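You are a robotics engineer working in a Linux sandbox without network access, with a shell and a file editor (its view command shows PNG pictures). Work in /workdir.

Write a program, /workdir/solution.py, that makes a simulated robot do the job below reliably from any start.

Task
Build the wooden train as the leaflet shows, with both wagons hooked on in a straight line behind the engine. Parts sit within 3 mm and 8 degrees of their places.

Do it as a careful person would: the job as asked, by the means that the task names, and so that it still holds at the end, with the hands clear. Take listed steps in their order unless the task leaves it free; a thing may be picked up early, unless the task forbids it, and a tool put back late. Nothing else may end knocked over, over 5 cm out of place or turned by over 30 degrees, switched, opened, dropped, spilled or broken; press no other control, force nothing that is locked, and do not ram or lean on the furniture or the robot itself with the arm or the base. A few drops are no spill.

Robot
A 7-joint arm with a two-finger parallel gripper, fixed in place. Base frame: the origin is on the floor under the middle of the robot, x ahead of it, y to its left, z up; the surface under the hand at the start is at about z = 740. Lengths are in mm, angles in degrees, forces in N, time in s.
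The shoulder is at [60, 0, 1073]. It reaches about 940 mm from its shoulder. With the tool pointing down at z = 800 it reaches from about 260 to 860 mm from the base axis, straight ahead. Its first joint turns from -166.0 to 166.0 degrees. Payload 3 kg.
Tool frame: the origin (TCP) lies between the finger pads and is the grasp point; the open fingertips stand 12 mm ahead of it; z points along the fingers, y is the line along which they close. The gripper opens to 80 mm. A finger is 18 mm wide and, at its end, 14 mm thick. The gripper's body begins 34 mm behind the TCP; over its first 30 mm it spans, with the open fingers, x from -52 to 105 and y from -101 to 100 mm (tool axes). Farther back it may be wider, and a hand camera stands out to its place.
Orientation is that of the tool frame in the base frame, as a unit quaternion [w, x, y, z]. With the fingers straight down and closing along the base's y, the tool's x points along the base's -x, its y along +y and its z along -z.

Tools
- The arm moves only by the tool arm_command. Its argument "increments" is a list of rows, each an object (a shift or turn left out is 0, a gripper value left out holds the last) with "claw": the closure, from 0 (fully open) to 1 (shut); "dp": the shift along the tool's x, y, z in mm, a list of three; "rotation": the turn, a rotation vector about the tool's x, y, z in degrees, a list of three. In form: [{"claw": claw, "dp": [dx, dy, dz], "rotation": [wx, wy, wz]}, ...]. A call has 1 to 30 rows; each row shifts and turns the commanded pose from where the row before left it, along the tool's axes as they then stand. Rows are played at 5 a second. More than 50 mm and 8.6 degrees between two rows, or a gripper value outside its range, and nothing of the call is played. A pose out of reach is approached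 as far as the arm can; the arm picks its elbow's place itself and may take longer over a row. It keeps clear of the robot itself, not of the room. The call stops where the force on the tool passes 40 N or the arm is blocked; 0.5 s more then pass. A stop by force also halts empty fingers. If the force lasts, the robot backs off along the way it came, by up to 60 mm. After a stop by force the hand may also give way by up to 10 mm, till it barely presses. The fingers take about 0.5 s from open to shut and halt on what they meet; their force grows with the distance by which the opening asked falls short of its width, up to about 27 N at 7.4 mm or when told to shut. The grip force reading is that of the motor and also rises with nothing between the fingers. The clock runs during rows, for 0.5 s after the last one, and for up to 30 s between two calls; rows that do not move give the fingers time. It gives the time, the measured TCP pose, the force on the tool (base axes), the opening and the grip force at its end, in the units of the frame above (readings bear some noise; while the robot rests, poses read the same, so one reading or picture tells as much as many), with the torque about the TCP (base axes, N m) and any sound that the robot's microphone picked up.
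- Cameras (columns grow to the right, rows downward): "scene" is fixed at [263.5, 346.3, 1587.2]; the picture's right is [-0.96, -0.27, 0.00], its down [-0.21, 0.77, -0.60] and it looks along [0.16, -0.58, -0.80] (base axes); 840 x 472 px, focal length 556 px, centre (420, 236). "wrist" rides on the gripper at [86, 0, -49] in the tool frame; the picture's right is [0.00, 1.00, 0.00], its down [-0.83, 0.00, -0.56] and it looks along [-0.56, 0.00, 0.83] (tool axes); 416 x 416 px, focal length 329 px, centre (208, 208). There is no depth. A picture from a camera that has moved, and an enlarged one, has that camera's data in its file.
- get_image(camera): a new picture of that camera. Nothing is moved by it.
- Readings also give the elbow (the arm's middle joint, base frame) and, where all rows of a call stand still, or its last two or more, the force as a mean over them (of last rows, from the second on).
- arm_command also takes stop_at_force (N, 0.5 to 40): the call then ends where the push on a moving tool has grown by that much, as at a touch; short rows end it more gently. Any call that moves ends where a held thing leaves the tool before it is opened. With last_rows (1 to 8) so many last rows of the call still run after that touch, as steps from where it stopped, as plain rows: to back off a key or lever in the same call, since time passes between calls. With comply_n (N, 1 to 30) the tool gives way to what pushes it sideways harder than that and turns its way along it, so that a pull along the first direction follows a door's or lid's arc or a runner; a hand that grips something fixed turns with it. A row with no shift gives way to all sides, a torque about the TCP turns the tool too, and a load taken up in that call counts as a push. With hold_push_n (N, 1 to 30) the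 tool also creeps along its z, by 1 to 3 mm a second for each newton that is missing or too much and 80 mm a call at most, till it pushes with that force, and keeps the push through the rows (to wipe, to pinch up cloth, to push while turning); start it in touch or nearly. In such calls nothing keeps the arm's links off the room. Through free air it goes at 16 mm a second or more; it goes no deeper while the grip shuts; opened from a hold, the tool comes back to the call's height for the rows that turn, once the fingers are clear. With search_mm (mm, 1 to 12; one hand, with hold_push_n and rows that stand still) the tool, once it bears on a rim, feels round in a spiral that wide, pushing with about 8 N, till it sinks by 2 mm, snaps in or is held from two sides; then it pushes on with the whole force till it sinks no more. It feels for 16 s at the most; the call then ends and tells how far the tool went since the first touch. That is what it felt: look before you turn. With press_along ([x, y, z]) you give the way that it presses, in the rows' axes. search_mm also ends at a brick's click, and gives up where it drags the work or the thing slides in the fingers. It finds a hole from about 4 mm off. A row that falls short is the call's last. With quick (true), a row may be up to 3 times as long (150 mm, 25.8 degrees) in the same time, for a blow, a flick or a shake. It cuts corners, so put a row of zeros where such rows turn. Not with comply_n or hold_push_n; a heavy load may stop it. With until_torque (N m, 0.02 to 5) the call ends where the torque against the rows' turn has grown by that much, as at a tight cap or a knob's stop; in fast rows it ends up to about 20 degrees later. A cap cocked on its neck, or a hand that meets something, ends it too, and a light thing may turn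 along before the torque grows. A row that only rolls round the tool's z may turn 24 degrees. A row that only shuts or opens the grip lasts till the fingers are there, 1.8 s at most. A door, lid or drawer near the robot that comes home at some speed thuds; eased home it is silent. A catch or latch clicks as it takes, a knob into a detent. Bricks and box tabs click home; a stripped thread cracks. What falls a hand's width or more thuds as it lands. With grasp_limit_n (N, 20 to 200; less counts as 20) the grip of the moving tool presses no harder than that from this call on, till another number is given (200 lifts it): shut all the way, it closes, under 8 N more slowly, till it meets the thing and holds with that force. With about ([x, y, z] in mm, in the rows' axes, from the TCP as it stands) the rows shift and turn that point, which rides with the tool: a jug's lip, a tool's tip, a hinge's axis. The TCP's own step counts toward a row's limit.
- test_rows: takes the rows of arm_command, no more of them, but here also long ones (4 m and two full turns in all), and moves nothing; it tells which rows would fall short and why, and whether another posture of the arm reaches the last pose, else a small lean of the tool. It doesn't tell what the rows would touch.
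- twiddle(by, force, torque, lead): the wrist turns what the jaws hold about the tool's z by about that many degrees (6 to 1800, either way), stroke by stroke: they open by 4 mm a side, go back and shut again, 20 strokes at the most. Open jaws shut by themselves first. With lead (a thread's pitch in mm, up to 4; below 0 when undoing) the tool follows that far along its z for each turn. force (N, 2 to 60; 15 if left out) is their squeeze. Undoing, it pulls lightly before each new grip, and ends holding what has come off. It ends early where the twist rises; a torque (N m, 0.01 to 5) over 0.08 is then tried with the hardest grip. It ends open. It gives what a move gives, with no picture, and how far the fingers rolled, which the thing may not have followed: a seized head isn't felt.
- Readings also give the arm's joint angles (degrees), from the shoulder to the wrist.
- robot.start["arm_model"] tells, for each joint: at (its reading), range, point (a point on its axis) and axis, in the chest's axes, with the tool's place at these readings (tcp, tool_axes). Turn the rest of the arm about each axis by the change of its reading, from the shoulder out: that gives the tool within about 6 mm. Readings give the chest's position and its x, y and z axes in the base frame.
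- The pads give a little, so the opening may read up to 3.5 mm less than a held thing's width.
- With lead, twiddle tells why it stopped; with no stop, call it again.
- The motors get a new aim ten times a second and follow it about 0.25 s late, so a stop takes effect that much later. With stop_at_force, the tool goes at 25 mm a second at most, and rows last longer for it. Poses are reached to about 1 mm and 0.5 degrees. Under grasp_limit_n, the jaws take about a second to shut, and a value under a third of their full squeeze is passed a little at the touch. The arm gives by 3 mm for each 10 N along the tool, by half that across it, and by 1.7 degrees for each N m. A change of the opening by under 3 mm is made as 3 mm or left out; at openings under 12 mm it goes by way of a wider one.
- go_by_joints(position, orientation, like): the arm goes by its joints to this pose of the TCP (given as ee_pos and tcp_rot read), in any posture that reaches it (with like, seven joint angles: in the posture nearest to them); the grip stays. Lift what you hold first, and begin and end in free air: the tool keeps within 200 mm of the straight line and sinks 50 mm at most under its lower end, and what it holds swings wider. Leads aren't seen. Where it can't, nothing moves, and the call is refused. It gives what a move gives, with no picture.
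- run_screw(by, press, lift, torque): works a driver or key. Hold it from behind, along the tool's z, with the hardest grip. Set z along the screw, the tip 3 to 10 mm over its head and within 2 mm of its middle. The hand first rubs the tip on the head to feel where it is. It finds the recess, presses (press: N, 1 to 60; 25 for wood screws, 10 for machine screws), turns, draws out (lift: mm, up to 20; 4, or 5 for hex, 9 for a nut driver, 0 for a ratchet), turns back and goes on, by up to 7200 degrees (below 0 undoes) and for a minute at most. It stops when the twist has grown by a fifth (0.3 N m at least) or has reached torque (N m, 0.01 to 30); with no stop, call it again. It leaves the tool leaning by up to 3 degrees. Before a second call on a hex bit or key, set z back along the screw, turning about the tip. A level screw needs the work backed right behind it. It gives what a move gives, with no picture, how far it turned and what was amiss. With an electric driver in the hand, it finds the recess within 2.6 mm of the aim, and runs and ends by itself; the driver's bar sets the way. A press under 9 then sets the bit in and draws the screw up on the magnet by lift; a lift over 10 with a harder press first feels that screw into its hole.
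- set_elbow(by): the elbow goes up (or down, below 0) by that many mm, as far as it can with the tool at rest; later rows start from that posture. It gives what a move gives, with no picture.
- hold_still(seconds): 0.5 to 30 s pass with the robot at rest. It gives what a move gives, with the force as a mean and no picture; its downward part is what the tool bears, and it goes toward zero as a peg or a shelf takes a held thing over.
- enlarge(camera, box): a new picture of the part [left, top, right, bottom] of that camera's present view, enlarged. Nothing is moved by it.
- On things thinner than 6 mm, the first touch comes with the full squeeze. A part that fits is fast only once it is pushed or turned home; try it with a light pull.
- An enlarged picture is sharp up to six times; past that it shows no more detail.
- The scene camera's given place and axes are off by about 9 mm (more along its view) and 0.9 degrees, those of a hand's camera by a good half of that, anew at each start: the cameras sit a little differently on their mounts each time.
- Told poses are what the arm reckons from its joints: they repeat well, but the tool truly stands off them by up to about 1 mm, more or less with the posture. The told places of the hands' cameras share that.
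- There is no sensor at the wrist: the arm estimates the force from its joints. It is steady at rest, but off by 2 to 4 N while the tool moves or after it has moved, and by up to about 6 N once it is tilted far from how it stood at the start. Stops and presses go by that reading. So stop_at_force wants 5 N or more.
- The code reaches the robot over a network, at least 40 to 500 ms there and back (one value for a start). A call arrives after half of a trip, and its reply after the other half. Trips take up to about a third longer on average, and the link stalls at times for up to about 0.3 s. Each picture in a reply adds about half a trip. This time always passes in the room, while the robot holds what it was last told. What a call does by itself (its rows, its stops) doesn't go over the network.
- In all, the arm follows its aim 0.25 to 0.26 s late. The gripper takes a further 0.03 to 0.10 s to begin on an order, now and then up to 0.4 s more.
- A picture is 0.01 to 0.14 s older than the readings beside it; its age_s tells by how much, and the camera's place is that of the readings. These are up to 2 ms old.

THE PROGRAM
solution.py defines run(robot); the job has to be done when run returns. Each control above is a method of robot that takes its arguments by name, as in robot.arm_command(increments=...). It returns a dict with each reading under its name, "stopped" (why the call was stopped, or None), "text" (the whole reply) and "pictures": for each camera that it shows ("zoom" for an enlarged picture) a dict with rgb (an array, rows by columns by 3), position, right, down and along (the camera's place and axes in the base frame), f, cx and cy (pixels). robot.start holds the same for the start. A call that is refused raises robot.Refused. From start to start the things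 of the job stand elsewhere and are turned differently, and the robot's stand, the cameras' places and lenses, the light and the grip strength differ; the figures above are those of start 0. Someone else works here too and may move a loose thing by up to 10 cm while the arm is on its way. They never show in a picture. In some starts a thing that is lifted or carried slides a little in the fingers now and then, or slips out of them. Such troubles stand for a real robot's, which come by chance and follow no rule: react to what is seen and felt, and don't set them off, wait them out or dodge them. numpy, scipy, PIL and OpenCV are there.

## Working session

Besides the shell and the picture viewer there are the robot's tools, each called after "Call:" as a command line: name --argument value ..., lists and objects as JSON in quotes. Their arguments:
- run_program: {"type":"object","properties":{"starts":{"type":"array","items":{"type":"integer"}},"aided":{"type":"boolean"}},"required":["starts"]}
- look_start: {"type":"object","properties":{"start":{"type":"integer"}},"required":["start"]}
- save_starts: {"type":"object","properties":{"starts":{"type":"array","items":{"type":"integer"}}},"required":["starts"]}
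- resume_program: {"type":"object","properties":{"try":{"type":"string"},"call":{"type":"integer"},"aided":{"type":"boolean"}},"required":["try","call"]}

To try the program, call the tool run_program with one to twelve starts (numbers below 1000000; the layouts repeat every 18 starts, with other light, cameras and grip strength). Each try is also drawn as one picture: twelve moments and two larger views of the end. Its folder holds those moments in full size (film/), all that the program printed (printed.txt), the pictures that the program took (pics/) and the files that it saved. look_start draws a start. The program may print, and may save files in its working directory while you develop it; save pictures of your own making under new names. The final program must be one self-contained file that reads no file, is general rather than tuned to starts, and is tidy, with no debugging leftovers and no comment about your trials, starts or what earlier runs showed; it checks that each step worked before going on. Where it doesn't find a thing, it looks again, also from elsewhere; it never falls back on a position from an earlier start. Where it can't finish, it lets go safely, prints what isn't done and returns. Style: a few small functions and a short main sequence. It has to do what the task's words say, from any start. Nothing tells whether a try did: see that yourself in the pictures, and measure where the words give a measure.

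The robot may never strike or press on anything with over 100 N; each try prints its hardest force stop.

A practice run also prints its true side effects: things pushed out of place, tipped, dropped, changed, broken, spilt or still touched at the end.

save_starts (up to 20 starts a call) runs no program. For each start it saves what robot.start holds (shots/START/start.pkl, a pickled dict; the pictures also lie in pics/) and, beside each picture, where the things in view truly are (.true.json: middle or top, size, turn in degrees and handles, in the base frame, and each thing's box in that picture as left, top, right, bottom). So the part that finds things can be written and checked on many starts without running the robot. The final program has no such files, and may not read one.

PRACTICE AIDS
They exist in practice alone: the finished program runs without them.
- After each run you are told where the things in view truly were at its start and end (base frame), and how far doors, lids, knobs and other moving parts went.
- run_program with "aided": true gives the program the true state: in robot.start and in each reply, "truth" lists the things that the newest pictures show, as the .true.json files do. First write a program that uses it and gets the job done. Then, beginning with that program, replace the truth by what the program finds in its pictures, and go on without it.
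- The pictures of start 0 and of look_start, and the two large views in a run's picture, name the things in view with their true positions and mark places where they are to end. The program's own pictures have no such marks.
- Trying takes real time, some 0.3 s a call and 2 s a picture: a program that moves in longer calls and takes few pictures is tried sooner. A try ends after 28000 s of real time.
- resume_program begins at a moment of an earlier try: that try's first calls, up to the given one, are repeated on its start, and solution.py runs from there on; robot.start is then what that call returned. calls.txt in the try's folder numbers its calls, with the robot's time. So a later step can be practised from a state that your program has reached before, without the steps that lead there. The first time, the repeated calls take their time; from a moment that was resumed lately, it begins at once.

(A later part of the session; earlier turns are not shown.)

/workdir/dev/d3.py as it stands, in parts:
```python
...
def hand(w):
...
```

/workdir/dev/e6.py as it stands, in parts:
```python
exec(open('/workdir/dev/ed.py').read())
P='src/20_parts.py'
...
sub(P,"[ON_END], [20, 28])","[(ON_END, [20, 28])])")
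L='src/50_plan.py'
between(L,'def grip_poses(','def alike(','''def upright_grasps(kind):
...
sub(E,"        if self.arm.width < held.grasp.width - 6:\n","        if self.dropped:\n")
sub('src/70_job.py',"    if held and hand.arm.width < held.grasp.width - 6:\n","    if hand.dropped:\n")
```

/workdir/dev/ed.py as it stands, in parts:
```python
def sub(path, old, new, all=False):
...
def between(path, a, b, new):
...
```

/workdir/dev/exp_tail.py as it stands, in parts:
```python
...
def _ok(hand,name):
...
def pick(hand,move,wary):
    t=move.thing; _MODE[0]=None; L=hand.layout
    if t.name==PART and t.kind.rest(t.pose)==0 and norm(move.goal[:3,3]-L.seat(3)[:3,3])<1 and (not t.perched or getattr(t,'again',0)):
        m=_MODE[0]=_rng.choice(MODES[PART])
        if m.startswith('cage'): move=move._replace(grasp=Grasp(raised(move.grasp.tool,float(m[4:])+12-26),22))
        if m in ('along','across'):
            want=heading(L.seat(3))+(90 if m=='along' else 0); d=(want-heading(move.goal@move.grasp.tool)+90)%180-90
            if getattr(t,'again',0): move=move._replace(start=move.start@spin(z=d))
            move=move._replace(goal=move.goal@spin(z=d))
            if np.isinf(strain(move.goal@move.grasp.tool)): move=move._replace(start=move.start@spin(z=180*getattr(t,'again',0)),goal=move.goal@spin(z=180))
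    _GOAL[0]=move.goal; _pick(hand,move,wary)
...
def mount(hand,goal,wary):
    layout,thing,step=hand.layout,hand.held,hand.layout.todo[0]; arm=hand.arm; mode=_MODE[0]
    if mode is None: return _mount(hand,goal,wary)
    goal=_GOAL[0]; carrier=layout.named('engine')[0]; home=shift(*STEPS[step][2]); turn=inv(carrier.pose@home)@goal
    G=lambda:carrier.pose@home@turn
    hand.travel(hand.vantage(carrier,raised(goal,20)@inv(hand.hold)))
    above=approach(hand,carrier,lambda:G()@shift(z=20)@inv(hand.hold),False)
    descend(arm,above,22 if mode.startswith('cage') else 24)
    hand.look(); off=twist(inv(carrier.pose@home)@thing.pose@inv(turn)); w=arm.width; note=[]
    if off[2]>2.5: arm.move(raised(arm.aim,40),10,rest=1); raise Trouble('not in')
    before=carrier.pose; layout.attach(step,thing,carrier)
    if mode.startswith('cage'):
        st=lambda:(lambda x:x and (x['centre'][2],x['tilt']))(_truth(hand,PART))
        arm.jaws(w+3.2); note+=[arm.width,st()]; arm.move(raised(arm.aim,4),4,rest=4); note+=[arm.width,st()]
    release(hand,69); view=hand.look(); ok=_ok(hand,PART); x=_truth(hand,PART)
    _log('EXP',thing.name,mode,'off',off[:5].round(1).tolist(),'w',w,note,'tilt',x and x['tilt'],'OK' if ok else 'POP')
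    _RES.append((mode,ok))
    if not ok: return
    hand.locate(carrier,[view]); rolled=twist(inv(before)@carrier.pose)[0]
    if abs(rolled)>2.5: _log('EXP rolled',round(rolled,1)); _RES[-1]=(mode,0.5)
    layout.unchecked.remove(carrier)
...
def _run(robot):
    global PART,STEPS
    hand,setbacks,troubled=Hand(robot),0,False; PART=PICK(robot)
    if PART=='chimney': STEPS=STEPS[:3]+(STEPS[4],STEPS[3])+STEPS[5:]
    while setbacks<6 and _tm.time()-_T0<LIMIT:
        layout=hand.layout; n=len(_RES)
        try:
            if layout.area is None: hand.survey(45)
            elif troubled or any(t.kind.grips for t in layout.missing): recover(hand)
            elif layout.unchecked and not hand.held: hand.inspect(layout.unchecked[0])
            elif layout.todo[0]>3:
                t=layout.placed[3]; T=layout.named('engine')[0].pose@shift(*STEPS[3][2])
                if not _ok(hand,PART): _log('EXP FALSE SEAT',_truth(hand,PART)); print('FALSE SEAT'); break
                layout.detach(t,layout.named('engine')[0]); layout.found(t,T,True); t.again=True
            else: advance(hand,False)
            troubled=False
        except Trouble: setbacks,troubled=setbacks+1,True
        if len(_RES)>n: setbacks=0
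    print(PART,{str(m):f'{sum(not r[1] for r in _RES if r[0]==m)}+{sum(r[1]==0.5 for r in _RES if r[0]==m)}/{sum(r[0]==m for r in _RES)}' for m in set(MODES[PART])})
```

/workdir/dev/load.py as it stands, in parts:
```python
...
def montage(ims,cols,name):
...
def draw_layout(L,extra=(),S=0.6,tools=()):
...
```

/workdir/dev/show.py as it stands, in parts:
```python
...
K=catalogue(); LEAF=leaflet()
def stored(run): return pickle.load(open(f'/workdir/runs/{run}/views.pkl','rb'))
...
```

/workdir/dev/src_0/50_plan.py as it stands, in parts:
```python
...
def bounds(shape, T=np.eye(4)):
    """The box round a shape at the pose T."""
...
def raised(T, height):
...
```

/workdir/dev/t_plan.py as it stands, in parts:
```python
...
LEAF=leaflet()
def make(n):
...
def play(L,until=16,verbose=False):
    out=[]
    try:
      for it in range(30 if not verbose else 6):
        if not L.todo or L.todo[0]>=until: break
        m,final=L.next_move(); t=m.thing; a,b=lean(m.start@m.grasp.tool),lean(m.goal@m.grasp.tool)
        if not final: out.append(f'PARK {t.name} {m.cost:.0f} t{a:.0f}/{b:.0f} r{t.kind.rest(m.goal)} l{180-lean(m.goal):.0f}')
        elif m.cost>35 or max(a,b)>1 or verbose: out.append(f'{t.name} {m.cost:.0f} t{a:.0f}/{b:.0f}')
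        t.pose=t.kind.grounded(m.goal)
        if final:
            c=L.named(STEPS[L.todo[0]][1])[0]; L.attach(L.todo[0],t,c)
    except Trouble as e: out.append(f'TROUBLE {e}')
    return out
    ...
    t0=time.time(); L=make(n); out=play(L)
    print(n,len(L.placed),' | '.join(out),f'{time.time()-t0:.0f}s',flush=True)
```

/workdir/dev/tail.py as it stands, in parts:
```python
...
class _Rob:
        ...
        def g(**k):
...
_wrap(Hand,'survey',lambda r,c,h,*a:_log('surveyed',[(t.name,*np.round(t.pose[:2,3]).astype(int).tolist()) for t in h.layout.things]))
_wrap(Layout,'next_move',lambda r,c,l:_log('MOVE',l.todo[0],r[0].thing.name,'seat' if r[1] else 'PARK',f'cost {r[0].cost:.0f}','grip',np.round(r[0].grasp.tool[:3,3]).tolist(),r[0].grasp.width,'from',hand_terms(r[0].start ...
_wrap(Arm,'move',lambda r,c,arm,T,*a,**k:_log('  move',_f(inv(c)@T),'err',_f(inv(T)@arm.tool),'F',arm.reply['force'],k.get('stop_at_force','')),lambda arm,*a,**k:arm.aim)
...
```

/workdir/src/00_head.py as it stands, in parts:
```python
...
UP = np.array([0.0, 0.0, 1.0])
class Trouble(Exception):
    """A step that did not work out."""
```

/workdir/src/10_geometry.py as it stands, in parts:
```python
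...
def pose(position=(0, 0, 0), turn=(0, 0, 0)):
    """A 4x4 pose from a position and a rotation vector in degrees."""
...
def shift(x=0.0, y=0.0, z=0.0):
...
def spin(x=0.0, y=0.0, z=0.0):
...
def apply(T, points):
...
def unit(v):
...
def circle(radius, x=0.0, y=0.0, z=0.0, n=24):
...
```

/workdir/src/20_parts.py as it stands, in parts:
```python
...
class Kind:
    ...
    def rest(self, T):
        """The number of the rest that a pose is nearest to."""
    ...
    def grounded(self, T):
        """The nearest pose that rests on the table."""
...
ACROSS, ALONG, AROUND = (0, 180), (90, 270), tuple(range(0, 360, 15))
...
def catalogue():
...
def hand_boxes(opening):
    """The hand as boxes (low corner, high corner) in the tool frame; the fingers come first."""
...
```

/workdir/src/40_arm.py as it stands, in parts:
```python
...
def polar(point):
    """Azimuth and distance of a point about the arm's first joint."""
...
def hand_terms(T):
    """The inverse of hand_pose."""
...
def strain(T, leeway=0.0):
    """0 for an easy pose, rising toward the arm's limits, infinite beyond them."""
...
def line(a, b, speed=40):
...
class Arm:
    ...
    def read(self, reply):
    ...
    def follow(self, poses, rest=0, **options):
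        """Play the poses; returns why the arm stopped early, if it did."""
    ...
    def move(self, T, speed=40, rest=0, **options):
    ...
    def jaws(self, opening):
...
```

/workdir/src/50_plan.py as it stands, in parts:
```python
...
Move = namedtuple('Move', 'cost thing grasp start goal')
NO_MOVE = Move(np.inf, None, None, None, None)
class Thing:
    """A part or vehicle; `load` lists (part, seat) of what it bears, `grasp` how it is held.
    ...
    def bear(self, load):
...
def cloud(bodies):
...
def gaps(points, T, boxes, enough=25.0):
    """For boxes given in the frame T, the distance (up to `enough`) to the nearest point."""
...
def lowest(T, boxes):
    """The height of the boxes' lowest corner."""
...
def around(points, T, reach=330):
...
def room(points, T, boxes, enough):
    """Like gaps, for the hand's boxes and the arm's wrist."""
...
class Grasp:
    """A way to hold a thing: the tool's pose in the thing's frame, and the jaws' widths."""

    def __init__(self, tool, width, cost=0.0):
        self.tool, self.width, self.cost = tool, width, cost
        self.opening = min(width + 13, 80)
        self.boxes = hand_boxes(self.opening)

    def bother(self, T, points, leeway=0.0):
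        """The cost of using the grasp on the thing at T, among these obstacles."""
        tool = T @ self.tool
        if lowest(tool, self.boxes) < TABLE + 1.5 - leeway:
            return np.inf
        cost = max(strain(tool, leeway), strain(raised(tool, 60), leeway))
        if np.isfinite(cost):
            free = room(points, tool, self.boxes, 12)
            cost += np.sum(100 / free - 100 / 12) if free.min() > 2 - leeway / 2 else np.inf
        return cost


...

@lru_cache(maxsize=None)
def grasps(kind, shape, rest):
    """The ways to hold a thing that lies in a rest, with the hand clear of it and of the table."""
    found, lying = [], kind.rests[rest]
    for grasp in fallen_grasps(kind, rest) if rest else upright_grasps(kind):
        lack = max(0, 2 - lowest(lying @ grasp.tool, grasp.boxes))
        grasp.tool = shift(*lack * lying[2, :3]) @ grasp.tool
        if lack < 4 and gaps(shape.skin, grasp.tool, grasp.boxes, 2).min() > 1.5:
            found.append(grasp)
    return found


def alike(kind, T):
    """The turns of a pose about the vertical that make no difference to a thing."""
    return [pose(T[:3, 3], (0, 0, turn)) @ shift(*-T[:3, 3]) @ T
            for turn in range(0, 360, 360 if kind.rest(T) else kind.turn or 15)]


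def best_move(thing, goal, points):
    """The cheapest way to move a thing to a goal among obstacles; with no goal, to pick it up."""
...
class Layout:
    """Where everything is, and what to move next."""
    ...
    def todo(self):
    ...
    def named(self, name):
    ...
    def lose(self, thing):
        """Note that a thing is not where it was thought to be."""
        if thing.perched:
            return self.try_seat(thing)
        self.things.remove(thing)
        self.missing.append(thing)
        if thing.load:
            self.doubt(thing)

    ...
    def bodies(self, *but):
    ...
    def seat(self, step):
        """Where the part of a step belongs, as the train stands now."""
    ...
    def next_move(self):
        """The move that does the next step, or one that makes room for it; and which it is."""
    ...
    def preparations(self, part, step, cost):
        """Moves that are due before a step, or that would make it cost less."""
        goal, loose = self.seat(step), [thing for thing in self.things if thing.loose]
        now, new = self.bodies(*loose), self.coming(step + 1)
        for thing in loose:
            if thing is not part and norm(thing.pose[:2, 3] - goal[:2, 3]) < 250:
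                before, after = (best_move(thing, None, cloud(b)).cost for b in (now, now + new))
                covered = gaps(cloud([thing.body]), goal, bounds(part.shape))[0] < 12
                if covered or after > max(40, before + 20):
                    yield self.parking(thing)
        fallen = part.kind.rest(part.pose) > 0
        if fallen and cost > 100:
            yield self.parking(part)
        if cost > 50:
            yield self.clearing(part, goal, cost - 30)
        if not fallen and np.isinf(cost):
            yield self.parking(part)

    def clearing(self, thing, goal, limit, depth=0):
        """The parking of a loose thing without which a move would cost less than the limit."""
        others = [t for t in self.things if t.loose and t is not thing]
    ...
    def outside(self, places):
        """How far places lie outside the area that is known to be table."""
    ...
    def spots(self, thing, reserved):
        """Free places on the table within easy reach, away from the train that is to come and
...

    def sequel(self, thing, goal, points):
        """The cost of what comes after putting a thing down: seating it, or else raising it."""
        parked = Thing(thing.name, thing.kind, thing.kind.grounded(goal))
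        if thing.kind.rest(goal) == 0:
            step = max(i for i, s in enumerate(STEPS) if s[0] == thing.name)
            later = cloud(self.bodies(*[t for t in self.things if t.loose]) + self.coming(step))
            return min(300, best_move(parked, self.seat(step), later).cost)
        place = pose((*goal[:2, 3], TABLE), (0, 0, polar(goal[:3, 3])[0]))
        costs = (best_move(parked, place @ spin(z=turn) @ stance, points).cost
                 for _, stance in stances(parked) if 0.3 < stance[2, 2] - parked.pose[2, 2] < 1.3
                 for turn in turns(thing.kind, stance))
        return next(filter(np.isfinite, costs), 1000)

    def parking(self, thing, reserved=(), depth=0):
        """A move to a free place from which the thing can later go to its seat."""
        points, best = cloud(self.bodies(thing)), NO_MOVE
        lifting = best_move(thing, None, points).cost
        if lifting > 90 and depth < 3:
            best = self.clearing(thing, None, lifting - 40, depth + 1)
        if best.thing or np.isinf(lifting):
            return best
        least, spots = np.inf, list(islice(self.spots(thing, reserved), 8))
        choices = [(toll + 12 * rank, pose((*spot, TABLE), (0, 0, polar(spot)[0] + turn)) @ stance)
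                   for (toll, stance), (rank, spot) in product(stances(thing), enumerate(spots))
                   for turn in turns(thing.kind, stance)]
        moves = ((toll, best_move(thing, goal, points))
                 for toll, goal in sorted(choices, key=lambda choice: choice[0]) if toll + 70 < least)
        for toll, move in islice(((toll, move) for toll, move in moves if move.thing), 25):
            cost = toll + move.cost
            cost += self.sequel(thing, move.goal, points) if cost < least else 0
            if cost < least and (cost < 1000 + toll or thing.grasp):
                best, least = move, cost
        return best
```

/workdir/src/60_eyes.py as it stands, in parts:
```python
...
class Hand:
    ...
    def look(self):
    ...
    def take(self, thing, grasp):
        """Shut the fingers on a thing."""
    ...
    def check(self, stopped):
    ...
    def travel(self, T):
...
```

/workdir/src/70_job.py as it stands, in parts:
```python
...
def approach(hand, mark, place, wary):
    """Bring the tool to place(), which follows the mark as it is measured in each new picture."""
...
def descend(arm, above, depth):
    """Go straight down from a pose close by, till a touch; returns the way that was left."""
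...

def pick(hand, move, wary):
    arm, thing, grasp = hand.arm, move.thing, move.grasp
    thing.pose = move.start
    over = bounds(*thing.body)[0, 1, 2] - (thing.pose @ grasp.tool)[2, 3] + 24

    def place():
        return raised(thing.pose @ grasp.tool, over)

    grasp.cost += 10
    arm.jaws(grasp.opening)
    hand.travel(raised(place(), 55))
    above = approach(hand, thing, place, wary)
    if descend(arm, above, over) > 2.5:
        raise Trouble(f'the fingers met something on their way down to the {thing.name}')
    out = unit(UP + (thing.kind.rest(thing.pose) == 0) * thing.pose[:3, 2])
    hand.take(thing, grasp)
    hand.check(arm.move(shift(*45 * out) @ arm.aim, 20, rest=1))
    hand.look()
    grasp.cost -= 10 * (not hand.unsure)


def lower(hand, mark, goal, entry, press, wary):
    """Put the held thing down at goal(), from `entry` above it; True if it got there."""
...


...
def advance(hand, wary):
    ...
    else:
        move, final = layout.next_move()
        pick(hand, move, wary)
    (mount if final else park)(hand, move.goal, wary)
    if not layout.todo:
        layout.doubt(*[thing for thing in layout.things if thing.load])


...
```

```bash
cd /workdir && cat dev/load.py | head -60; cat > dev/t_state.py <<'E'
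# t_state.py RUN n : rebuild the layout at stored view n and plan
__name__='x'; exec(open('/workdir/dev/show.py').read()); exec(open('/workdir/dev/t_plan.py').read())
def restore(run,n):
    S=stored(run); e=S[n-1 if n>0 else n]; L=Layout(); K=L.kinds; L.things=[]; L.missing=[]
    first=next(s for s in S if len(s['things'])>=16 or s is e)
    for name,T,load in e['things']:
        t=Thing(name,K[name],T); L.things.append(t)
        if load:
            t.bear([(Thing(p,K[p],T@s),s) for p,s in load])
            for p,s in t.load:
                i=next(i for i,st in enumerate(STEPS) if st[0]==p.name and norm(s[:3,3]-st[2])<1); L.placed[i]=p; p.loose=False
    for i,nm in ((5,'goods wagon'),(11,'milk wagon')):
        if L.named(nm) and not L.named(STEPS[i][1])[0].loose and norm(L.seat(i)[:2,3]-L.named(nm)[0].pose[:2,3])<10: L.placed[i]=L.named(nm)[0]; L.named(nm)[0].loose=False
    L.fixtures.append((LEAF,e['fix'][-1]))
    L.area=ConvexHull(np.vstack([cloud([(K[a].shape,T) for a,T,_ in first['things']])[:,:2],apply(e['fix'][-1],[(0,-210,0),(0,210,0)])[:,:2]]))
    return L
E
cat > dev/o1.py <<'E'
exec(open('/workdir/dev/t_state.py').read())
STEPS=STEPS[:3]+(STEPS[4],STEPS[3])+STEPS[5:]
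ims=[]
for run in ('056_start1','056_start8'):
    L=restore(run,-1); t=L.named('chimney')[0]; P=cloud(L.bodies(t))
    print(run,L.todo[:2],'lift',best_move(t,None,P).cost,'free lift',best_move(t,None,cloud(L.fixtures)).cost,'spots',len(list(islice(L.spots(t,()),8))), hand_terms(t.pose).round())
    print(len(grasps(t.kind,t.shape,1)),[(round(g.cost),round(g.bother(t.pose,P))) if np.isfinite(g.bother(t.pose,P)) else None for g in grasps(t.kind,t.shape,1)])
    t0=time.time(); print(play(L,4,True),time.time()-t0)
    ims.append(draw_layout(L))
montage(ims,2,'dev/a.png')
E
timeout 500 python3 dev/o1.py
```

```text
import glob,pickle,json,time,sys,os
for f in sorted(glob.glob('/workdir/src/*.py')): exec(compile(open(f).read(),f,'exec'))
NAMES={'toy engine':'engine','red boiler block':'boiler','black chimney':'chimney','yellow steam dome':'dome','yellow cab block':'cab','black cab roof':'roof','goods wagon':'goods wagon','orange long block':'orange block','white round block':'white ring','teal long block':'teal block','yellow round block':'yellow ring','green plank':'plank','milk wagon':'milk wagon','toy milk churn':'churn','orange tail lamp':'lamp'}
def true_pose(t): return pose((*t['centre'][:2],740),(0,0,t['yaw']))@shift({'toy engine':-14.5}.get(t['name'],0))
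def overlay(view,bodies,k=1,blockers=True):
    im=cv2.resize(view.image[...,::-1].astype('u1'),None,fx=k,fy=k,interpolation=cv2.INTER_CUBIC)
    for i,(sh,T) in enumerate(bodies):
        ch,_=visible_edges(sh,T,view,[b for j,b in enumerate(bodies) if j!=i and blockers])
        for p in view.project(apply(T,sh.edge[ch])): cv2.circle(im,tuple(((p+0.5)*k*16-8).astype(int)),10,(255,0,255),-1,cv2.LINE_AA,4)
    return im
def montage(ims,cols,name):
    ims=list(ims)+[np.zeros_like(ims[0])]*(-len(ims)%cols)
    cv2.imwrite(name,np.vstack([np.hstack(ims[i:i+cols]) for i in range(0,len(ims),cols)]))
PAL=np.array([(128,128,128),(0,0,255),(0,128,255),(100,170,220),(0,255,255),(0,200,0),(200,200,0),(255,0,0),(255,255,255),(0,0,0)],'f4')
def show_colours(v):
    c=v.colours.copy(); c[3]*=0.9; c[0]*=0.9
    k=c.argmax(0); m=c.max(0)[...,None]
    return (PAL[k]*m+(1-m)*np.array([160,60,160])).astype('u1')
def survey_data(n): return pickle.load(open(f'/workdir/runs/008_start{n}/data.pkl','rb'))
def draw_layout(L,extra=(),S=0.6,tools=()):
    c=L.area.points.mean(0); im=np.full((600,700,3),170,'u1')
    px=lambda p:np.c_[350-(p[:,1]-c[1])*S,300-(p[:,0]-c[0])*S].round().astype('i4')
    cv2.polylines(im,[px(L.area.points[L.area.vertices])],True,(0,0,0),1)
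    for sh,T in L.bodies():
        for col,cs in sorted(zip(sh.colours,sh.corners),key=lambda x:x[1][:,2].max()): cv2.fillConvexPoly(im,cv2.convexHull(px(apply(T,cs))),PAL[COLOURS.index(col)].tolist())
    for sh,T in extra:
        for cs in sh.corners: cv2.polylines(im,[cv2.convexHull(px(apply(T,cs)))],True,(255,0,255),1)
    for T,bx in tools:
        for b in bx[:8]: cv2.polylines(im,[cv2.convexHull(px(apply(T,box(*b.T))))],True,(0,80,0),1)
    return im
056_start1 [3, 4] lift inf free lift 41.69999999999999 spots 8 [-20. 340. 747. -64.  43. -86.]
148 [None, None, None, None, None, None, None, None, None, None, None, None, None, None, None, None, None, None, None, None, None, None, None, None, None, None, None, None, None, None, None, None, None, None, None, None, None, None, None, None, None, None, None, None, None, None, None, None, None, None, None, None, None, None, None, None, None, None, None, None, None, None, None, None, None, None, None, None, None, None, None, None, None, None, None, None, None, None, None, None, None, None, None, None, None, None, None, None, None, None, None, None, None, None, None, None, None, None, None, None, None, None, None, None, None, None, None, None, None, None, None, None, None, None, None, None, None, None, None, None, None, None, None, None, None, None, None, None, None, None, None, None, None, None, None, None, None, None, None, None, None, None, None, None, None, None, None, None]
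['TROUBLE no way to move the chimney'] 1.9696934223175049
056_start8 [3, 4] lift inf free lift 41.699999999999974 spots 8 [-25. 425. 747.   3.  96.   6.]
148 [None, None, None, None, None, None, None, None, None, None, None, None, None, None, None, None, None, None, None, None, None, None, None, None, None, None, None, None, None, None, None, None, None, None, None, None, None, None, None, None, None, None, None, None, None, None, None, None, None, None, None, None, None, None, None, None, None, None, None, None, None, None, None, None, None, None, None, None, None, None, None, None, None, None, None, None, None, None, None, None, None, None, None, None, None, None, None, None, None, None, None, None, None, None, None, None, None, None, None, None, None, None, None, None, None, None, None, None, None, None, None, None, None, None, None, None, None, None, None, None, None, None, None, None, None, None, None, None, None, None, None, None, None, None, None, None, None, None, None, None, None, None, None, None, None, None, None, None]
['TROUBLE no way to move the chimney'] 1.4432837963104248
```

View /workdir/dev/a.png

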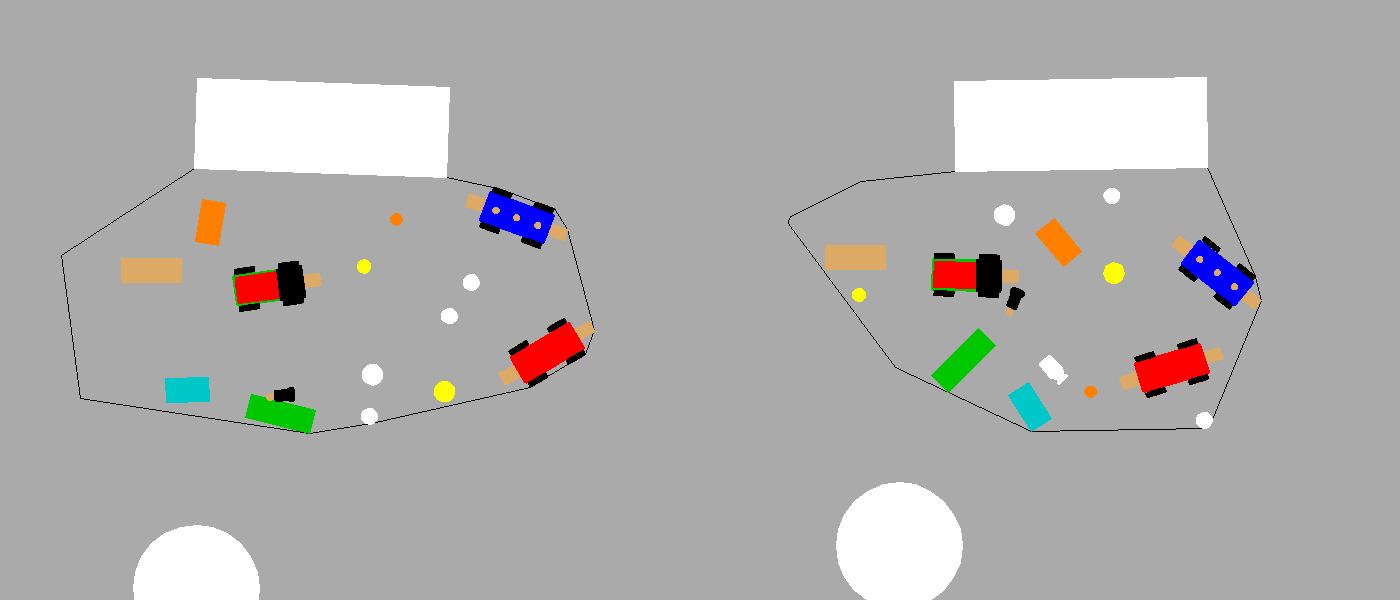

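```bash
cd /workdir && cat dev/xb.sh && python3 - <<'E'
exec(open('/workdir/dev/ed.py').read())
p='/workdir/dev/exp_tail.py'; s=open(p).read()
s=s.replace("L.seat(3)","L.seat(IDX)").replace("layout.todo[0]>3","layout.todo[0]>IDX").replace("layout.placed[3]","layout.placed[IDX]").replace("STEPS[3][2]","STEPS[IDX][2]")
s=s.replace("global PART,STEPS","global PART,STEPS,IDX")
s=s.replace("    if PART=='chimney': STEPS=STEPS[:3]+(STEPS[4],STEPS[3])+STEPS[5:]\n","    STEPS=STEPS[:2]+(STEPS[3],STEPS[4],STEPS[2])+STEPS[5:]; IDX=2 if PART=='dome' else 3\n")
s=s.replace("'OK' if ok else 'POP')","'OK' if ok else 'POP','dome',_ok(hand,'dome')); ok=ok and _ok(hand,'dome')")
s=s.replace("        if m in ('along','across'):\n","        if m in ('along','across'):\n            move=move._replace(grasp=Grasp(pose((0,0,{'dome':32,'chimney':48}[PART]),(0,180,0)),move.grasp.width))\n")
open(p,'w').write(s)
E
cat dev/ed.py; grep -n "IDX" dev/exp_tail.py | cut -c1-170
dev/xb.sh "MODES={'dome':['along'],'chimney':['along']}; PICK=lambda r:'dome' if r.start['ee_pos'][1]>200 else 'chimney'; LIMIT=1700"; python3 -c "
import pickle
for n in (1,8,9,16,2,10,11,13): print(n,pickle.load(open(f'shots/{n}/start.pkl','rb'))['ee_pos'])"
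```

```text
#!/bin/sh
# xb.sh 'python settings' : experiment build
cd /workdir; (cat src/*.py dev/tail.py dev/exp_tail.py; echo "$1") > solution.py; python3 -m py_compile solution.py
def sub(path, old, new, all=False):
    path='/workdir/'+path; s=open(path).read()
    assert s.count(old)>=1 and (all or s.count(old)==1), (path, s.count(old), old)
    open(path,'w').write(s.replace(old,new))
def between(path, a, b, new):
    path='/workdir/'+path; s=open(path).read()
    i=s.index(a); j=s.index(b,i+1) if b else len(s)
    open(path,'w').write(s[:i]+new+s[j:])
12:    if t.name==PART and t.kind.rest(t.pose)==0 and norm(move.goal[:3,3]-L.seat(IDX)[:3,3])<1 and (not t.perched or getattr(t,'again',0)):
17:            want=heading(L.seat(IDX))+(90 if m=='along' else 0); d=(want-heading(move.goal@move.grasp.tool)+90)%180-90
59:    global PART,STEPS,IDX
61:    STEPS=STEPS[:2]+(STEPS[3],STEPS[4],STEPS[2])+STEPS[5:]; IDX=2 if PART=='dome' else 3
68:            elif layout.todo[0]>IDX:
69:                t=layout.placed[IDX]; T=layout.named('engine')[0].pose@shift(*STEPS[IDX][2])
1 [481.0, 82.7, 1067.2]
8 [493.0, 12.7, 1033.7]
9 [429.4, 225.8, 1029.3]
16 [257.8, 411.2, 1018.9]
2 [491.6, -37.6, 1098.9]
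10 [395.1, -113.7, 1066.1]
11 [453.0, -34.7, 1040.7]
13 [190.0, 458.3, 1055.5]
```

```bash
cd /workdir && cp -r src dev/src_2 && python3 - <<'E'
exec(open('/workdir/dev/ed.py').read())
P='src/50_plan.py'
sub(P,'''    """A way to hold a thing: the tool's pose in the thing's frame, and the jaws' widths."""
''','''    """A way to hold a thing: the tool's pose in the thing's frame, and the jaws' widths.

    With a width of 0 the fingers are shut, and push the thing.
    """
''')
sub(P,"self.opening = min(width + 13, 80)","self.opening = min(width + 13, 80) if width else 0")
sub(P,'''def alike(kind, T):''','''@lru_cache(maxsize=None)
def pushes(kind, shape, rest):
    """The ways to push a thing that lies in a rest, each with its direction in the thing's frame."""
    found, lying = [], kind.rests[rest]
    body = [c for paint, c in zip(shape.colours, shape.corners) if paint == kind.colour]
    middle = apply(lying, np.vstack(body).mean(0)) * (1, 1, 0)
    for azimuth, roll, tilt in product(range(0, 360, 30), ACROSS + ALONG, (0, 20, -20, 40, -40)):
        tool, way = pose(middle, (0, 0, azimuth + roll)) @ spin(y=180 + tilt), spin(z=azimuth)[:3, 0]
        tool = raised(tool, 3 - lowest(tool, hand_boxes(0)))
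        while gaps(apply(lying, shape.skin), tool, hand_boxes(0), 3).min() < 3:
            tool = shift(*-2 * way) @ tool
        rolling = 40 * abs(way[1]) * (kind.turn == 0 and rest > 0)
        if tool[2, 3] < 20:
            found.append((Grasp(inv(lying) @ tool, 0, abs(tilt) / 2 + rolling), way @ lying[:3, :3]))
    return found


def alike(kind, T):''')
sub(P,'''        if best.thing or np.isinf(lifting):
            return best
''','''        if best.thing:
            return best
        if np.isinf(lifting):
            return self.pushing(thing)
''')
sub(P,'''    def sequel(self, thing, goal, points):''','''    def pushing(self, thing):
        """A push along the table that gets a thing away from what it lies against."""
        kind, best = thing.kind, NO_MOVE
        if thing.grasp or thing.perched:
            return best
        start = kind.grounded(thing.pose)
        points = around(cloud(self.bodies(thing)), start, 450)
        tree = cKDTree(points)

        def berth(T):
            return tree.query(apply(T, thing.shape.skin), distance_upper_bound=40)[0].min(initial=40)

        tight, edge = min(berth(start), 4) - 2, max(self.outside(start[None, :2, 3])[0], -20)
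        for grasp, way in pushes(kind, thing.shape, kind.rest(start)):
            bother = 0
            for length in range(0, 91, 15):
                T = start @ shift(*length * way)
                bother = max(bother, grasp.cost + grasp.bother(T, points))
                if bother > best.cost or berth(T) < tight or self.outside(T[None, :2, 3])[0] > edge + 5:
                    break
                cost = bother + length / 3 + 4 * (40 - berth(T))
                if length > 20 and cost < best.cost:
                    best = Move(cost, thing, grasp, start, T)
        return best

    def sequel(self, thing, goal, points):''')
sub(P,'''                best, least = move, cost
        return best''','''                best, least = move, cost
        return best if best.thing else self.pushing(thing)''')
J='src/70_job.py'
between(J,'def pick(hand','def lower(','''def reach(hand, move, wary):
    """Bring the fingers down round a thing, or beside it."""
    thing, grasp = move.thing, move.grasp
    thing.pose = move.start
    over = bounds(*thing.body)[0, 1, 2] - (thing.pose @ grasp.tool)[2, 3] + 24

    def place():
        return raised(thing.pose @ grasp.tool, over)

    grasp.cost += 10
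    hand.arm.jaws(grasp.opening)
    hand.travel(raised(place(), 55))
    if descend(hand.arm, approach(hand, thing, place, wary), over) > 2.5:
        raise Trouble(f'the fingers met something on their way down to the {thing.name}')


def pick(hand, move, wary):
    thing = move.thing
    reach(hand, move, wary)
    out = unit(UP + (thing.kind.rest(thing.pose) == 0) * thing.pose[:3, 2])
    hand.take(thing, move.grasp)
    hand.check(hand.arm.move(shift(*45 * out) @ hand.arm.aim, 20, rest=1))
    hand.look()
    move.grasp.cost -= 10 * (not hand.unsure)


def push(hand, move, wary):
    reach(hand, move, wary)
    way = move.goal[:3, 3] - move.start[:3, 3]
    hand.layout.lose(move.thing)
    hand.check(hand.arm.move(shift(*way) @ hand.arm.aim, 4, stop_at_force=10))


''')
sub(J,'''        move, final = layout.next_move()
        pick(hand, move, wary)
''','''        move, final = layout.next_move()
        if not move.grasp.width:
            return push(hand, move, wary)
        pick(hand, move, wary)
''')
sub('dev/t_plan.py',"if not final: out.append(f'PARK {t.name}","if not final: out.append(f'{\"PARK\" if m.grasp.width else \"PUSH\"} {t.name}")
E
timeout 500 python3 dev/o1.py | grep -v None
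```

```text
056_start1 [3, 4] lift inf free lift 41.69999999999999 spots 8 [-20. 340. 747. -64.  43. -86.]
['PUSH plank 175 t0/0 r0 l0', 'PARK plank 41 t12/12 r0 l0', 'chimney 50 t41/42'] 5.37035608291626
056_start8 [3, 4] lift inf free lift 41.699999999999974 spots 8 [-25. 425. 747.   3.  96.   6.]
['TROUBLE no way to move the chimney'] 5.937265634536743
```

```bash
cd /workdir && cat > dev/o2.py <<'E'
exec(open('/workdir/dev/t_state.py').read())
STEPS=STEPS[:3]+(STEPS[4],STEPS[3])+STEPS[5:]
L=restore('056_start8',-1); t=L.named('chimney')[0]; P=cloud(L.bodies(t)); T=t.kind.grounded(t.pose); E=L.named('engine')[0].pose
print(apply(inv(E)@T,[(0,0,0),(0,0,45)]).round())
for g,w in pushes(t.kind,t.shape,1):
    b=g.bother(T,P); tool=T@g.tool
    if room(P,tool,g.boxes,12).min()>0: print(round(b,1),(inv(E)@T)[:3,:3].dot(w).round(1),hand_terms(tool).round(),room(P,tool,g.boxes,12).round().min())
for g in grasps(t.kind,t.shape,1)[::4]:
    tool=T@g.tool; print(round(g.cost),hand_terms(tool).round(),strain(tool),room(P,tool,g.boxes,12).round().astype(int))
E
timeout 500 python3 dev/o2.py | cut -c1-150 | tail -80
```

```text
[[ 71. -65.   8.]
 [ 87. -23.  13.]]
inf [0.3 0.9 0. ] [-25. 408. 757.   4.  20.   1.] 9.0
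inf [0.3 0.9 0. ] [-25. 408. 757. 184.  20.   1.] 11.0
inf [0.3 0.9 0. ] [-25. 408. 758. 184.  40.   3.] 3.0
34.8 [0.3 0.9 0. ] [-25. 406. 757.  94.  -1.  20.] 3.0
5.6 [0.3 0.9 0. ] [-25. 406. 757. -86.  -1.  20.] 12.0
15.0 [0.3 0.9 0. ] [-25. 406. 758. -86.  -3.  40.] 7.0
27.3 [-0.2  1.   0. ] [-28. 424. 755.  36.   0.   0.] 3.0
inf [-0.2  1.   0. ] [-28. 424. 755. 216.  -0.  -0.] 0.0
42.7 [-0.2  1.   0. ] [-29. 421. 757. 217.  16.  12.] 3.0
inf [-0.2  1.   0. ] [-29. 421. 758. 217.  32.  24.] 2.0
13.8 [-0.2  1.   0. ] [-29. 419. 757. 127. -12.  16.] 5.0
13.8 [-0.2  1.   0. ] [-29. 419. 757. -53. -12.  16.] 5.0
28.5 [-0.2  1.   0. ] [-29. 419. 758. -53. -24.  32.] 3.0
inf [-0.6  0.8  0. ] [ -29.  445.  758. -113.   15.   37.] 2.0
0.5 [-0.9  0.3  0. ] [-29. 462. 757.  97.  -2.  20.] 12.0
14.4 [-0.9  0.3  0. ] [-29. 462. 758. -83.  -5.  40.] 6.0
12.6 [-1.  -0.2 -0. ] [-28. 479. 758. -53. -24.  32.] 6.0
inf [-1.  -0.2 -0. ] [-28. 478. 757. 216.  16.  12.] 0.0
inf [-1.  -0.2 -0. ] [-28. 478. 758. 216.  32.  24.] 10.0
71.5 [-0.8 -0.6 -0. ] [-27. 489. 757. -25. -18.   8.] 3.0
inf [-0.8 -0.6 -0. ] [ -27.  489.  758. -115.   17.   36.] 1.0
39.0 [-0.8 -0.6 -0. ] [-27. 489. 757.  65.   8.  18.] 4.0
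inf [0.8 0.6 0. ] [ -22.  418.  758. -120.   20.   35.] 4.0
66 [-25. 462. 758.   3.  25.   1.] inf [ 12  12  -6  -9 -12 -10   5  -7  12  12  12]
54 [-25. 463. 756.   3.  13.   1.] 8.031909315526182 [ 12  12  -6  -8 -12 -14   9  10  12  12  12]
42 [-25. 464. 756.   3.   1.   0.] 0 [ 12  12  -5  -8 -12 -15  12  12  12  12  12]
42 [-25. 465. 756.   3. -11.  -1.] 0 [ 12  12  -5  -9 -12 -18  12  12  12  12  12]
42 [-25. 465. 757.   3. -23.  -1.] 0 [ 12  12  -5  -9 -12 -19  12  12  12  12  12]
42 [-25. 466. 757.   3. -35.  -2.] 0 [ 12  12  -5  -9 -12 -19  10  12  12  12  12]
42 [-25. 467. 757.   3. -47.  -3.] 0 [ 12  12  -5  -8 -12 -13   1  12  12  12  12]
42 [-25. 465. 756. 183. -17.  -1.] 3.3453550731763357 [ -5 -10  12  12 -12 -19   5  -6  12  12  12]
42 [-25. 464. 756. 183.  -5.  -0.] 3.4752332719950005 [ -5  -8  12  12 -12 -16  10  12  12  12  12]
48 [-25. 463. 756. 183.   7.   0.] 3.94313307795843 [ -5  -7  12  12 -12 -14  12  12  12  12  12]
60 [-25. 463. 756. 183.  19.   1.] 20.9815447694983 [ -6  -9  12  12 -12 -13  12  12  12  12  12]
72 [-25. 462. 757. 183.  31.   2.] inf [ -6  -8  12  12 -12 -10  12  12  12  12  12]
84 [-25. 461. 757. 183.  43.   2.] inf [ -6  -9  12  12 -10  -2   9  12  12  12  12]
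100 [-25. 448. 754.   3.   0.   0.] 0 [ 12  12  -6  -7 -12 -16   8  12  12  12  12]
100 [-25. 450. 754.  19.   0.   0.] 0 [ 12  12  -4  -6 -10 -13   5  12  12  12  12]
100 [-25. 451. 754.  33.   0.   0.] 0 [ 12  12   2   1  -1 -12  -5  12  12  12  12]
100 [-25. 451. 754.  48.   0.   0.] 0 [ 12  12   7   7   2 -10 -14  12  12  12  12]
100 [-25. 451. 754.  63.   0.   0.] 0 [  9  10  12  12   2  -8 -13  12  12  12  12]
100 [-25. 449. 754.  78.   0.   0.] 0 [  2   6  12  12   2  -8 -14  12  12  12  12]
100 [-25. 448. 754.  93.  -0.   0.] 0 [ -4   3  12  12   4  -6 -14  12  12  12  12]
100 [-25. 450. 754. 109.  -0.   0.] 0 [-6 -5 12 12  4 -6 -8 12 12 12 12]
100 [-25. 451. 754. 123.  -0.   0.] 0 [ -6  -9  12  12  -6 -16  -1  12  12  12  12]
100 [-25. 451. 754. 138.  -0.   0.] 0 [ -6  -5  12  12 -12 -16   5  12  12  12  12]
100 [-25. 451. 754. 153.  -0.   0.] 0 [ -6  -8  12  12 -12 -16  10  12  12  12  12]
100 [-25. 449. 754. 168.  -0.   0.] 0.589110931688748 [ -7  -7  12  12 -12 -16  12  12  12  12  12]
100 [-25. 448. 754. 183.  -0.  -0.] 3.6559357253111555 [ -6  -7  12  12 -12 -16  12  12  12  12  12]
100 [-25. 450. 754. 199.  -0.  -0.] 6.718827832528518 [ -4  -6  12  12 -10 -13  12  12  12  12  12]
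100 [-25. 451. 754. 213.  -0.  -0.] inf [  2   1  12  12  -1 -12  12  -1   4  12  12]
100 [ -25.  451.  754. -132.   -0.   -0.] inf [  7   7  12  12   2 -10  12  -7  -8  12  12]
100 [ -25.  451.  754. -117.   -0.   -0.] inf [ 12  12   9  10   2  -8  12 -14  -8  12  12]
100 [ -25.  449.  754. -102.   -0.   -0.] 5.410889068311258 [ 12  12   2   6   2  -8  12 -15  -8  12  12]
100 [-25. 448. 754. -87.   0.  -0.] 2.3440642746888556 [ 12  12  -4   3   4  -6  12 -15  -8  12  12]
100 [-25. 450. 754. -71.   0.  -0.] 0 [12 12 -6 -5  4 -6 12 -4  2 12 12]
100 [-25. 451. 754. -57.   0.  -0.] 0 [ 12  12  -6  -9  -6 -16  12  11  11  12  12]
100 [-25. 451. 754. -42.   0.  -0.] 0 [ 12  12  -6  -5 -12 -16  12  12  12  12  12]
100 [-25. 451. 754. -27.   0.  -0.] 0 [ 12  12  -6  -8 -12 -16  12  12  12  12  12]
100 [-25. 449. 754. -12.   0.  -0.] 0 [ 12  12  -7  -7 -12 -16  12  12  12  12  12]
```

```bash
cd /workdir && python3 - <<'E'
exec(open('/workdir/dev/ed.py').read())
P='src/50_plan.py'
between(P,'''@lru_cache(maxsize=None)
def pushes''','def alike(','''@lru_cache(maxsize=None)
def pushes(kind, shape, rest):
    """The ways to push a thing that lies in a rest, each with its direction in the thing's frame."""
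    found, lying = [], kind.rests[rest]
    body = [c for paint, c in zip(shape.colours, shape.corners) if paint == kind.colour]
    middle = apply(lying, np.vstack(body).mean(0)) * (1, 1, 0)
    MODE=os.environ.get('MODE','st')
    for azimuth, roll, tilt in product(range(0, 360, 30), ACROSS + ALONG, (0, 20, -20, 40, -40)):
        tool, way = pose(middle, (0, 0, azimuth + roll)) @ spin(y=180 + tilt), spin(z=azimuth)[:3, 0]
        tool = raised(tool, 3 - lowest(tool, hand_boxes(0)))
        while gaps(apply(lying, shape.skin), tool, hand_boxes(0), 3).min() < 3:
            tool = shift(*-2 * way) @ tool
        rolling = 40 * abs(way[1]) * (kind.turn == 0 and rest > 0)
        if tool[2, 3] < 20 and 's' in MODE:
            found.append((Grasp(inv(lying) @ tool, 0, abs(tilt) / 2 + rolling), way @ lying[:3, :3]))
    for azimuth, roll, tilt in product(range(0, 360, 180 if kind.turn == 0 and rest else 45), range(0, 360, 30), (0, 12, -12, 24, -24)):
        tool, way = pose(middle, (0, 0, roll)) @ spin(y=180 + tilt) @ shift(-9 * np.sign(tilt), 0, -12), spin(z=azimuth)[:3, 0]
        tool = raised(tool, bounds(shape, lying)[0, 1, 2])
        if 't' in MODE:
            found.append((Grasp(inv(lying) @ tool, 0, abs(tilt) / 2), way @ lying[:3, :3]))
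    return found


''')
sub(P,"for length in range(0, 91, 15):","for length in range(0, 121, 15):")
E
cat > dev/t_throw.py <<'E'
# t_throw.py seed count : throw the dome/chimney from the boiler till it meets something
__name__='x'; exec(open('/workdir/dev/t_plan.py').read())
ims=[]; seed=int(sys.argv[1]); LAY=[0,1,2,3,4,5,6,7,9,10,11,12]; CACHE={}; KK=catalogue(); catalogue=lambda:KK
only=eval(os.environ.get('ONLY','None'))
for k in range(int(sys.argv[2])):
    if only and k not in only: continue
    rng=np.random.default_rng([seed,k]); n=LAY[k%12]; name=('dome','chimney')[k//12%2]; rest=1
    step=[s[0] for s in STEPS].index(name); L=make(n); play(L,step); t0=time.time()
    t=L.named(name)[0]; tree=cKDTree(cloud(L.bodies(t))); c=L.seat(step)[:2,3]
    while True:
        a=rng.uniform(0,2*np.pi); d=np.array([np.cos(a),np.sin(a)]); yaw=rng.uniform(0,360); far=rng.uniform(40,330); gap=rng.uniform(1.5,9); last=None
        for r in np.arange(20,far,2.):
            p=c+r*d; T=pose((*p,740),(0,0,yaw))@shift(*-apply(t.kind.rests[rest],t.shape.centre)[:2])@t.kind.rests[rest]
            free=tree.query(apply(T,t.shape.skin))[0].min()>gap
            if free: last=T
            elif last is not None: break
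        if last is not None and L.outside(last[None,:2,3])[0]<20: break
    t.pose=last; p=last[:2,3]
    im=draw_layout(L); cv2.circle(im,(int(350-(p[1]-L.area.points.mean(0)[1])*.6),int(300-(p[0]-L.area.points.mean(0)[0])*.6)),22,(255,0,255)); cv2.putText(im,str(k),(60,130),0,1,(0,0,0),2)
    out=play(L,step+1,True)
    print(k,n,name,round(polar(p)[1]),'OK ' if step in L.placed else 'BAD',' | '.join(out[:6]),f'{time.time()-t0:.0f}s',flush=True)
    if step not in L.placed: ims.append(im[100:500,50:650])
if ims: montage(ims,min(3,len(ims)),f'dev/f{seed}{os.environ.get("MODE","")}.png')
E
(MODE=s timeout 560 python3 dev/t_throw.py 1 48 > dev/o_s 2>&1 &) ; MODE=t timeout 560 python3 dev/t_throw.py 1 48 > dev/o_t 2>&1; sleep 5; wc -l dev/o_s dev/o_t; grep -E "BAD|PUSH" dev/o_s | cut -c1-200; echo; grep -E "BAD|PUSH" dev/o_t | cut -c1-200
```

```text
  48 dev/o_s
  48 dev/o_t
  96 total
0 0 dome 426 BAD PARK churn 3 t0/0 r0 l0 | TROUBLE no way to move the dome 36s
40 4 chimney 473 BAD TROUBLE no way to move the chimney 7s

0 0 dome 426 OK  PARK churn 3 t0/0 r0 l0 | PUSH dome 37 t12/12 r1 l90 | PARK dome 55 t6/6 r1 l90 | PARK dome 59 t24/60 r0 l6 | dome 38 t0/0 47s
40 4 chimney 473 OK  PUSH chimney 65 t12/12 r1 l83 | chimney 73 t50/33 5s
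```

```bash
cd /workdir && python3 - <<'E'
exec(open('/workdir/dev/ed.py').read())
P='src/50_plan.py'
between(P,'''@lru_cache(maxsize=None)
def pushes''','def alike(','''@lru_cache(maxsize=None)
def drags(kind, shape, rest):
    """The ways to set the shut fingers on top of a thing that lies in a rest."""
    lying = kind.rests[rest]
    body = [c for paint, c in zip(shape.colours, shape.corners) if paint == kind.colour]
    top = *apply(lying, np.vstack(body).mean(0))[:2], bounds(shape, lying)[0, 1, 2]
    return [Grasp(inv(lying) @ pose(top, (0, 0, roll)) @ spin(y=180 + tilt) @ shift(-tilt / 5, 0, -12),
                  0, abs(tilt) / 2)
            for tilt, roll in product((0, 12, -12, 24, -24), range(0, 360, 30))]


''')
sub(P,"With a width of 0 the fingers are shut, and push the thing.","With a width of 0 the fingers are shut, and drag the thing by its top.")
between(P,'    def pushing(self','    def sequel(','''    def dragging(self, thing):
        """A drag along the table that gets a thing away from what it lies against."""
        kind, best = thing.kind, NO_MOVE
        if thing.grasp or thing.perched:
            return best
        start, rest = kind.grounded(thing.pose), kind.rest(thing.pose)
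        points = around(cloud(self.bodies(thing)), start, 450)
        tree, edge = cKDTree(points), max(self.outside(start[None, :2, 3])[0], -20) + 5

        def berth(T):
            return min(40, tree.query(apply(T, thing.shape.skin), distance_upper_bound=40)[0].min())

        for turn in range(0, 360, 180 if rest and not kind.turn else 45):
            way = (start @ inv(kind.rests[rest]) @ spin(z=turn))[:3, 0]
            path = [shift(*length * way) @ start for length in range(0, 121, 15)]
            berths = [berth(T) for T in path]
            for grasp in drags(kind, thing.shape, rest):
                bother = 0
                for i, T in enumerate(path):
                    if (bother > best.cost or berths[i] < min(berths[0], 4) - 2
                            or self.outside(T[None, :2, 3])[0] > edge):
                        break
                    bother = max(bother, grasp.cost + grasp.bother(T, points))
                    cost = bother + 5 * i + 4 * (40 - berths[i])
                    if i > 1 and cost < best.cost:
                        best = Move(cost, thing, grasp, start, T)
        return best

''')
sub(P,'self.pushing(','self.dragging(',True)
J='src/70_job.py'
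sub(J,'def reach(hand, move, wary):\n    """Bring the fingers down round a thing, or beside it."""','def reach(hand, move, wary, beyond=0):\n    """Bring the fingers down to a thing, and on by `beyond` or till they touch it."""')
sub(J,"approach(hand, thing, place, wary), over) > 2.5:","approach(hand, thing, place, wary), over + beyond) > beyond + 2.5:")
between(J,'def push(hand','def lower(','''def drag(hand, move, wary):
    """Press lightly on a thing, and slide it to where the fingers get round it."""
    reach(hand, move, wary, 5)
    hand.layout.lose(move.thing)
    pressed, way = raised(hand.arm.aim, -2), move.goal[:3, 3] - move.start[:3, 3]
    hand.check(hand.arm.follow([pressed] * 2 + line(pressed, shift(*way) @ pressed, 6), rest=1))


''')
sub(J,"return push(hand","return drag(hand")
sub('dev/tail.py',"'seat' if r[1] else 'PARK'","'seat' if r[1] else 'PARK' if r[0].grasp.width else 'DRAG'")
E
timeout 500 python3 dev/o1.py | grep -v None; ONLY="[0,40]" timeout 300 python3 dev/t_throw.py 1 48; sed -n 1,12p dev/o_t | cut -c1-220
```

```text
056_start1 [3, 4] lift inf free lift 41.69999999999999 spots 8 [-20. 340. 747. -64.  43. -86.]
['PUSH plank 187 t12/12 r0 l0', 'PARK plank 7 t0/0 r0 l0', 'chimney 50 t41/42'] 3.2045845985412598
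056_start8 [3, 4] lift inf free lift 41.699999999999974 spots 8 [-25. 425. 747.   3.  96.   6.]
['PUSH chimney 119 t24/24 r1 l83', 'PARK chimney 129 t0/0 r1 l83', 'chimney 54 t20/63'] 14.808684825897217
0 0 dome 426 OK  PARK churn 3 t0/0 r0 l0 | PUSH dome 50 t12/12 r1 l90 | PARK dome 55 t6/6 r1 l90 | PARK dome 59 t24/60 r0 l6 | dome 38 t0/0 47s
40 4 chimney 473 OK  PUSH chimney 68 t12/12 r1 l83 | chimney 73 t50/33 2s
0 0 dome 426 OK  PARK churn 3 t0/0 r0 l0 | PUSH dome 37 t12/12 r1 l90 | PARK dome 55 t6/6 r1 l90 | PARK dome 59 t24/60 r0 l6 | dome 38 t0/0 47s
1 1 dome 427 OK  PARK dome 46 t0/0 r1 l90 | PARK dome 54 t24/63 r0 l3 | dome 35 t0/0 5s
2 2 dome 507 OK  PARK dome 51 t15/15 r1 l90 | PARK dome 50 t24/63 r0 l3 | dome 35 t0/0 10s
3 3 dome 615 OK  PARK teal block 0 t0/0 r0 l0 | PARK dome 55 t24/63 r0 l3 | dome 35 t0/0 4s
4 4 dome 270 OK  PARK dome 59 t24/63 r0 l3 | dome 35 t0/0 4s
5 5 dome 282 OK  PARK dome 50 t24/24 r1 l90 | PARK dome 50 t24/63 r0 l3 | dome 35 t0/0 10s
6 6 dome 723 OK  PARK dome 122 t0/0 r1 l90 | PARK dome 57 t24/63 r0 l3 | dome 35 t0/0 18s
7 7 dome 638 OK  PARK dome 139 t20/20 r1 l90 | PARK dome 53 t24/63 r0 l3 | dome 35 t0/0 15s
8 9 dome 373 OK  PARK dome 57 t3/3 r1 l90 | PARK dome 52 t24/63 r0 l3 | dome 35 t0/0 9s
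9 10 dome 504 OK  PARK dome 46 t0/0 r1 l90 | PARK dome 77 t24/63 r0 l3 | dome 35 t0/0 9s
10 11 dome 596 OK  PARK dome 61 t6/6 r1 l90 | PARK dome 59 t24/63 r0 l3 | dome 35 t0/0 12s
11 12 dome 801 OK  PARK dome 163 t20/20 r1 l90 | PARK dome 55 t24/63 r0 l3 | dome 35 t0/0 24s
```

```bash
cd /workdir && python3 - <<'E'
exec(open('/workdir/dev/ed.py').read())
P='src/50_plan.py'
sub(P,'''        if best.thing:
            return best
        if np.isinf(lifting):
            return self.dragging(thing)
''','''        if best.thing or np.isinf(lifting):
            return best
''')
sub(P,"        return best if best.thing else self.dragging(thing)","        return best")
sub(P,'''                    yield self.parking(thing)
        fallen''','''                    yield self.parking(thing)
                    yield self.dragging(thing)
        fallen''')
sub(P,'''        if not fallen and np.isinf(cost):
            yield self.parking(part)
''','''        if not fallen and np.isinf(cost):
            yield self.parking(part)
        if np.isinf(cost):
            yield self.dragging(part)
''')
sub(P,'''        if thing.grasp or thing.perched:
            return best
        start, rest''','''        if thing.perched:
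            return best
        start, rest''')
E
timeout 500 python3 dev/o1.py | grep -v None; dev/xb.sh "MODES={'dome':['along'],'chimney':['along']}; PICK=lambda r:'dome' if r.start['ee_pos'][1]>200 else 'chimney'; LIMIT=1700"
```

```text
056_start1 [3, 4] lift inf free lift 41.69999999999999 spots 8 [-20. 340. 747. -64.  43. -86.]
['PUSH chimney 85 t0/0 r1 l83', 'PARK chimney 53 t4/4 r1 l83', 'chimney 45 t50/33'] 7.743297815322876
056_start8 [3, 4] lift inf free lift 41.699999999999974 spots 8 [-25. 425. 747.   3.  96.   6.]
['PUSH chimney 119 t24/24 r1 l83', 'PARK chimney 129 t0/0 r1 l83', 'chimney 54 t20/63'] 13.624587059020996
```

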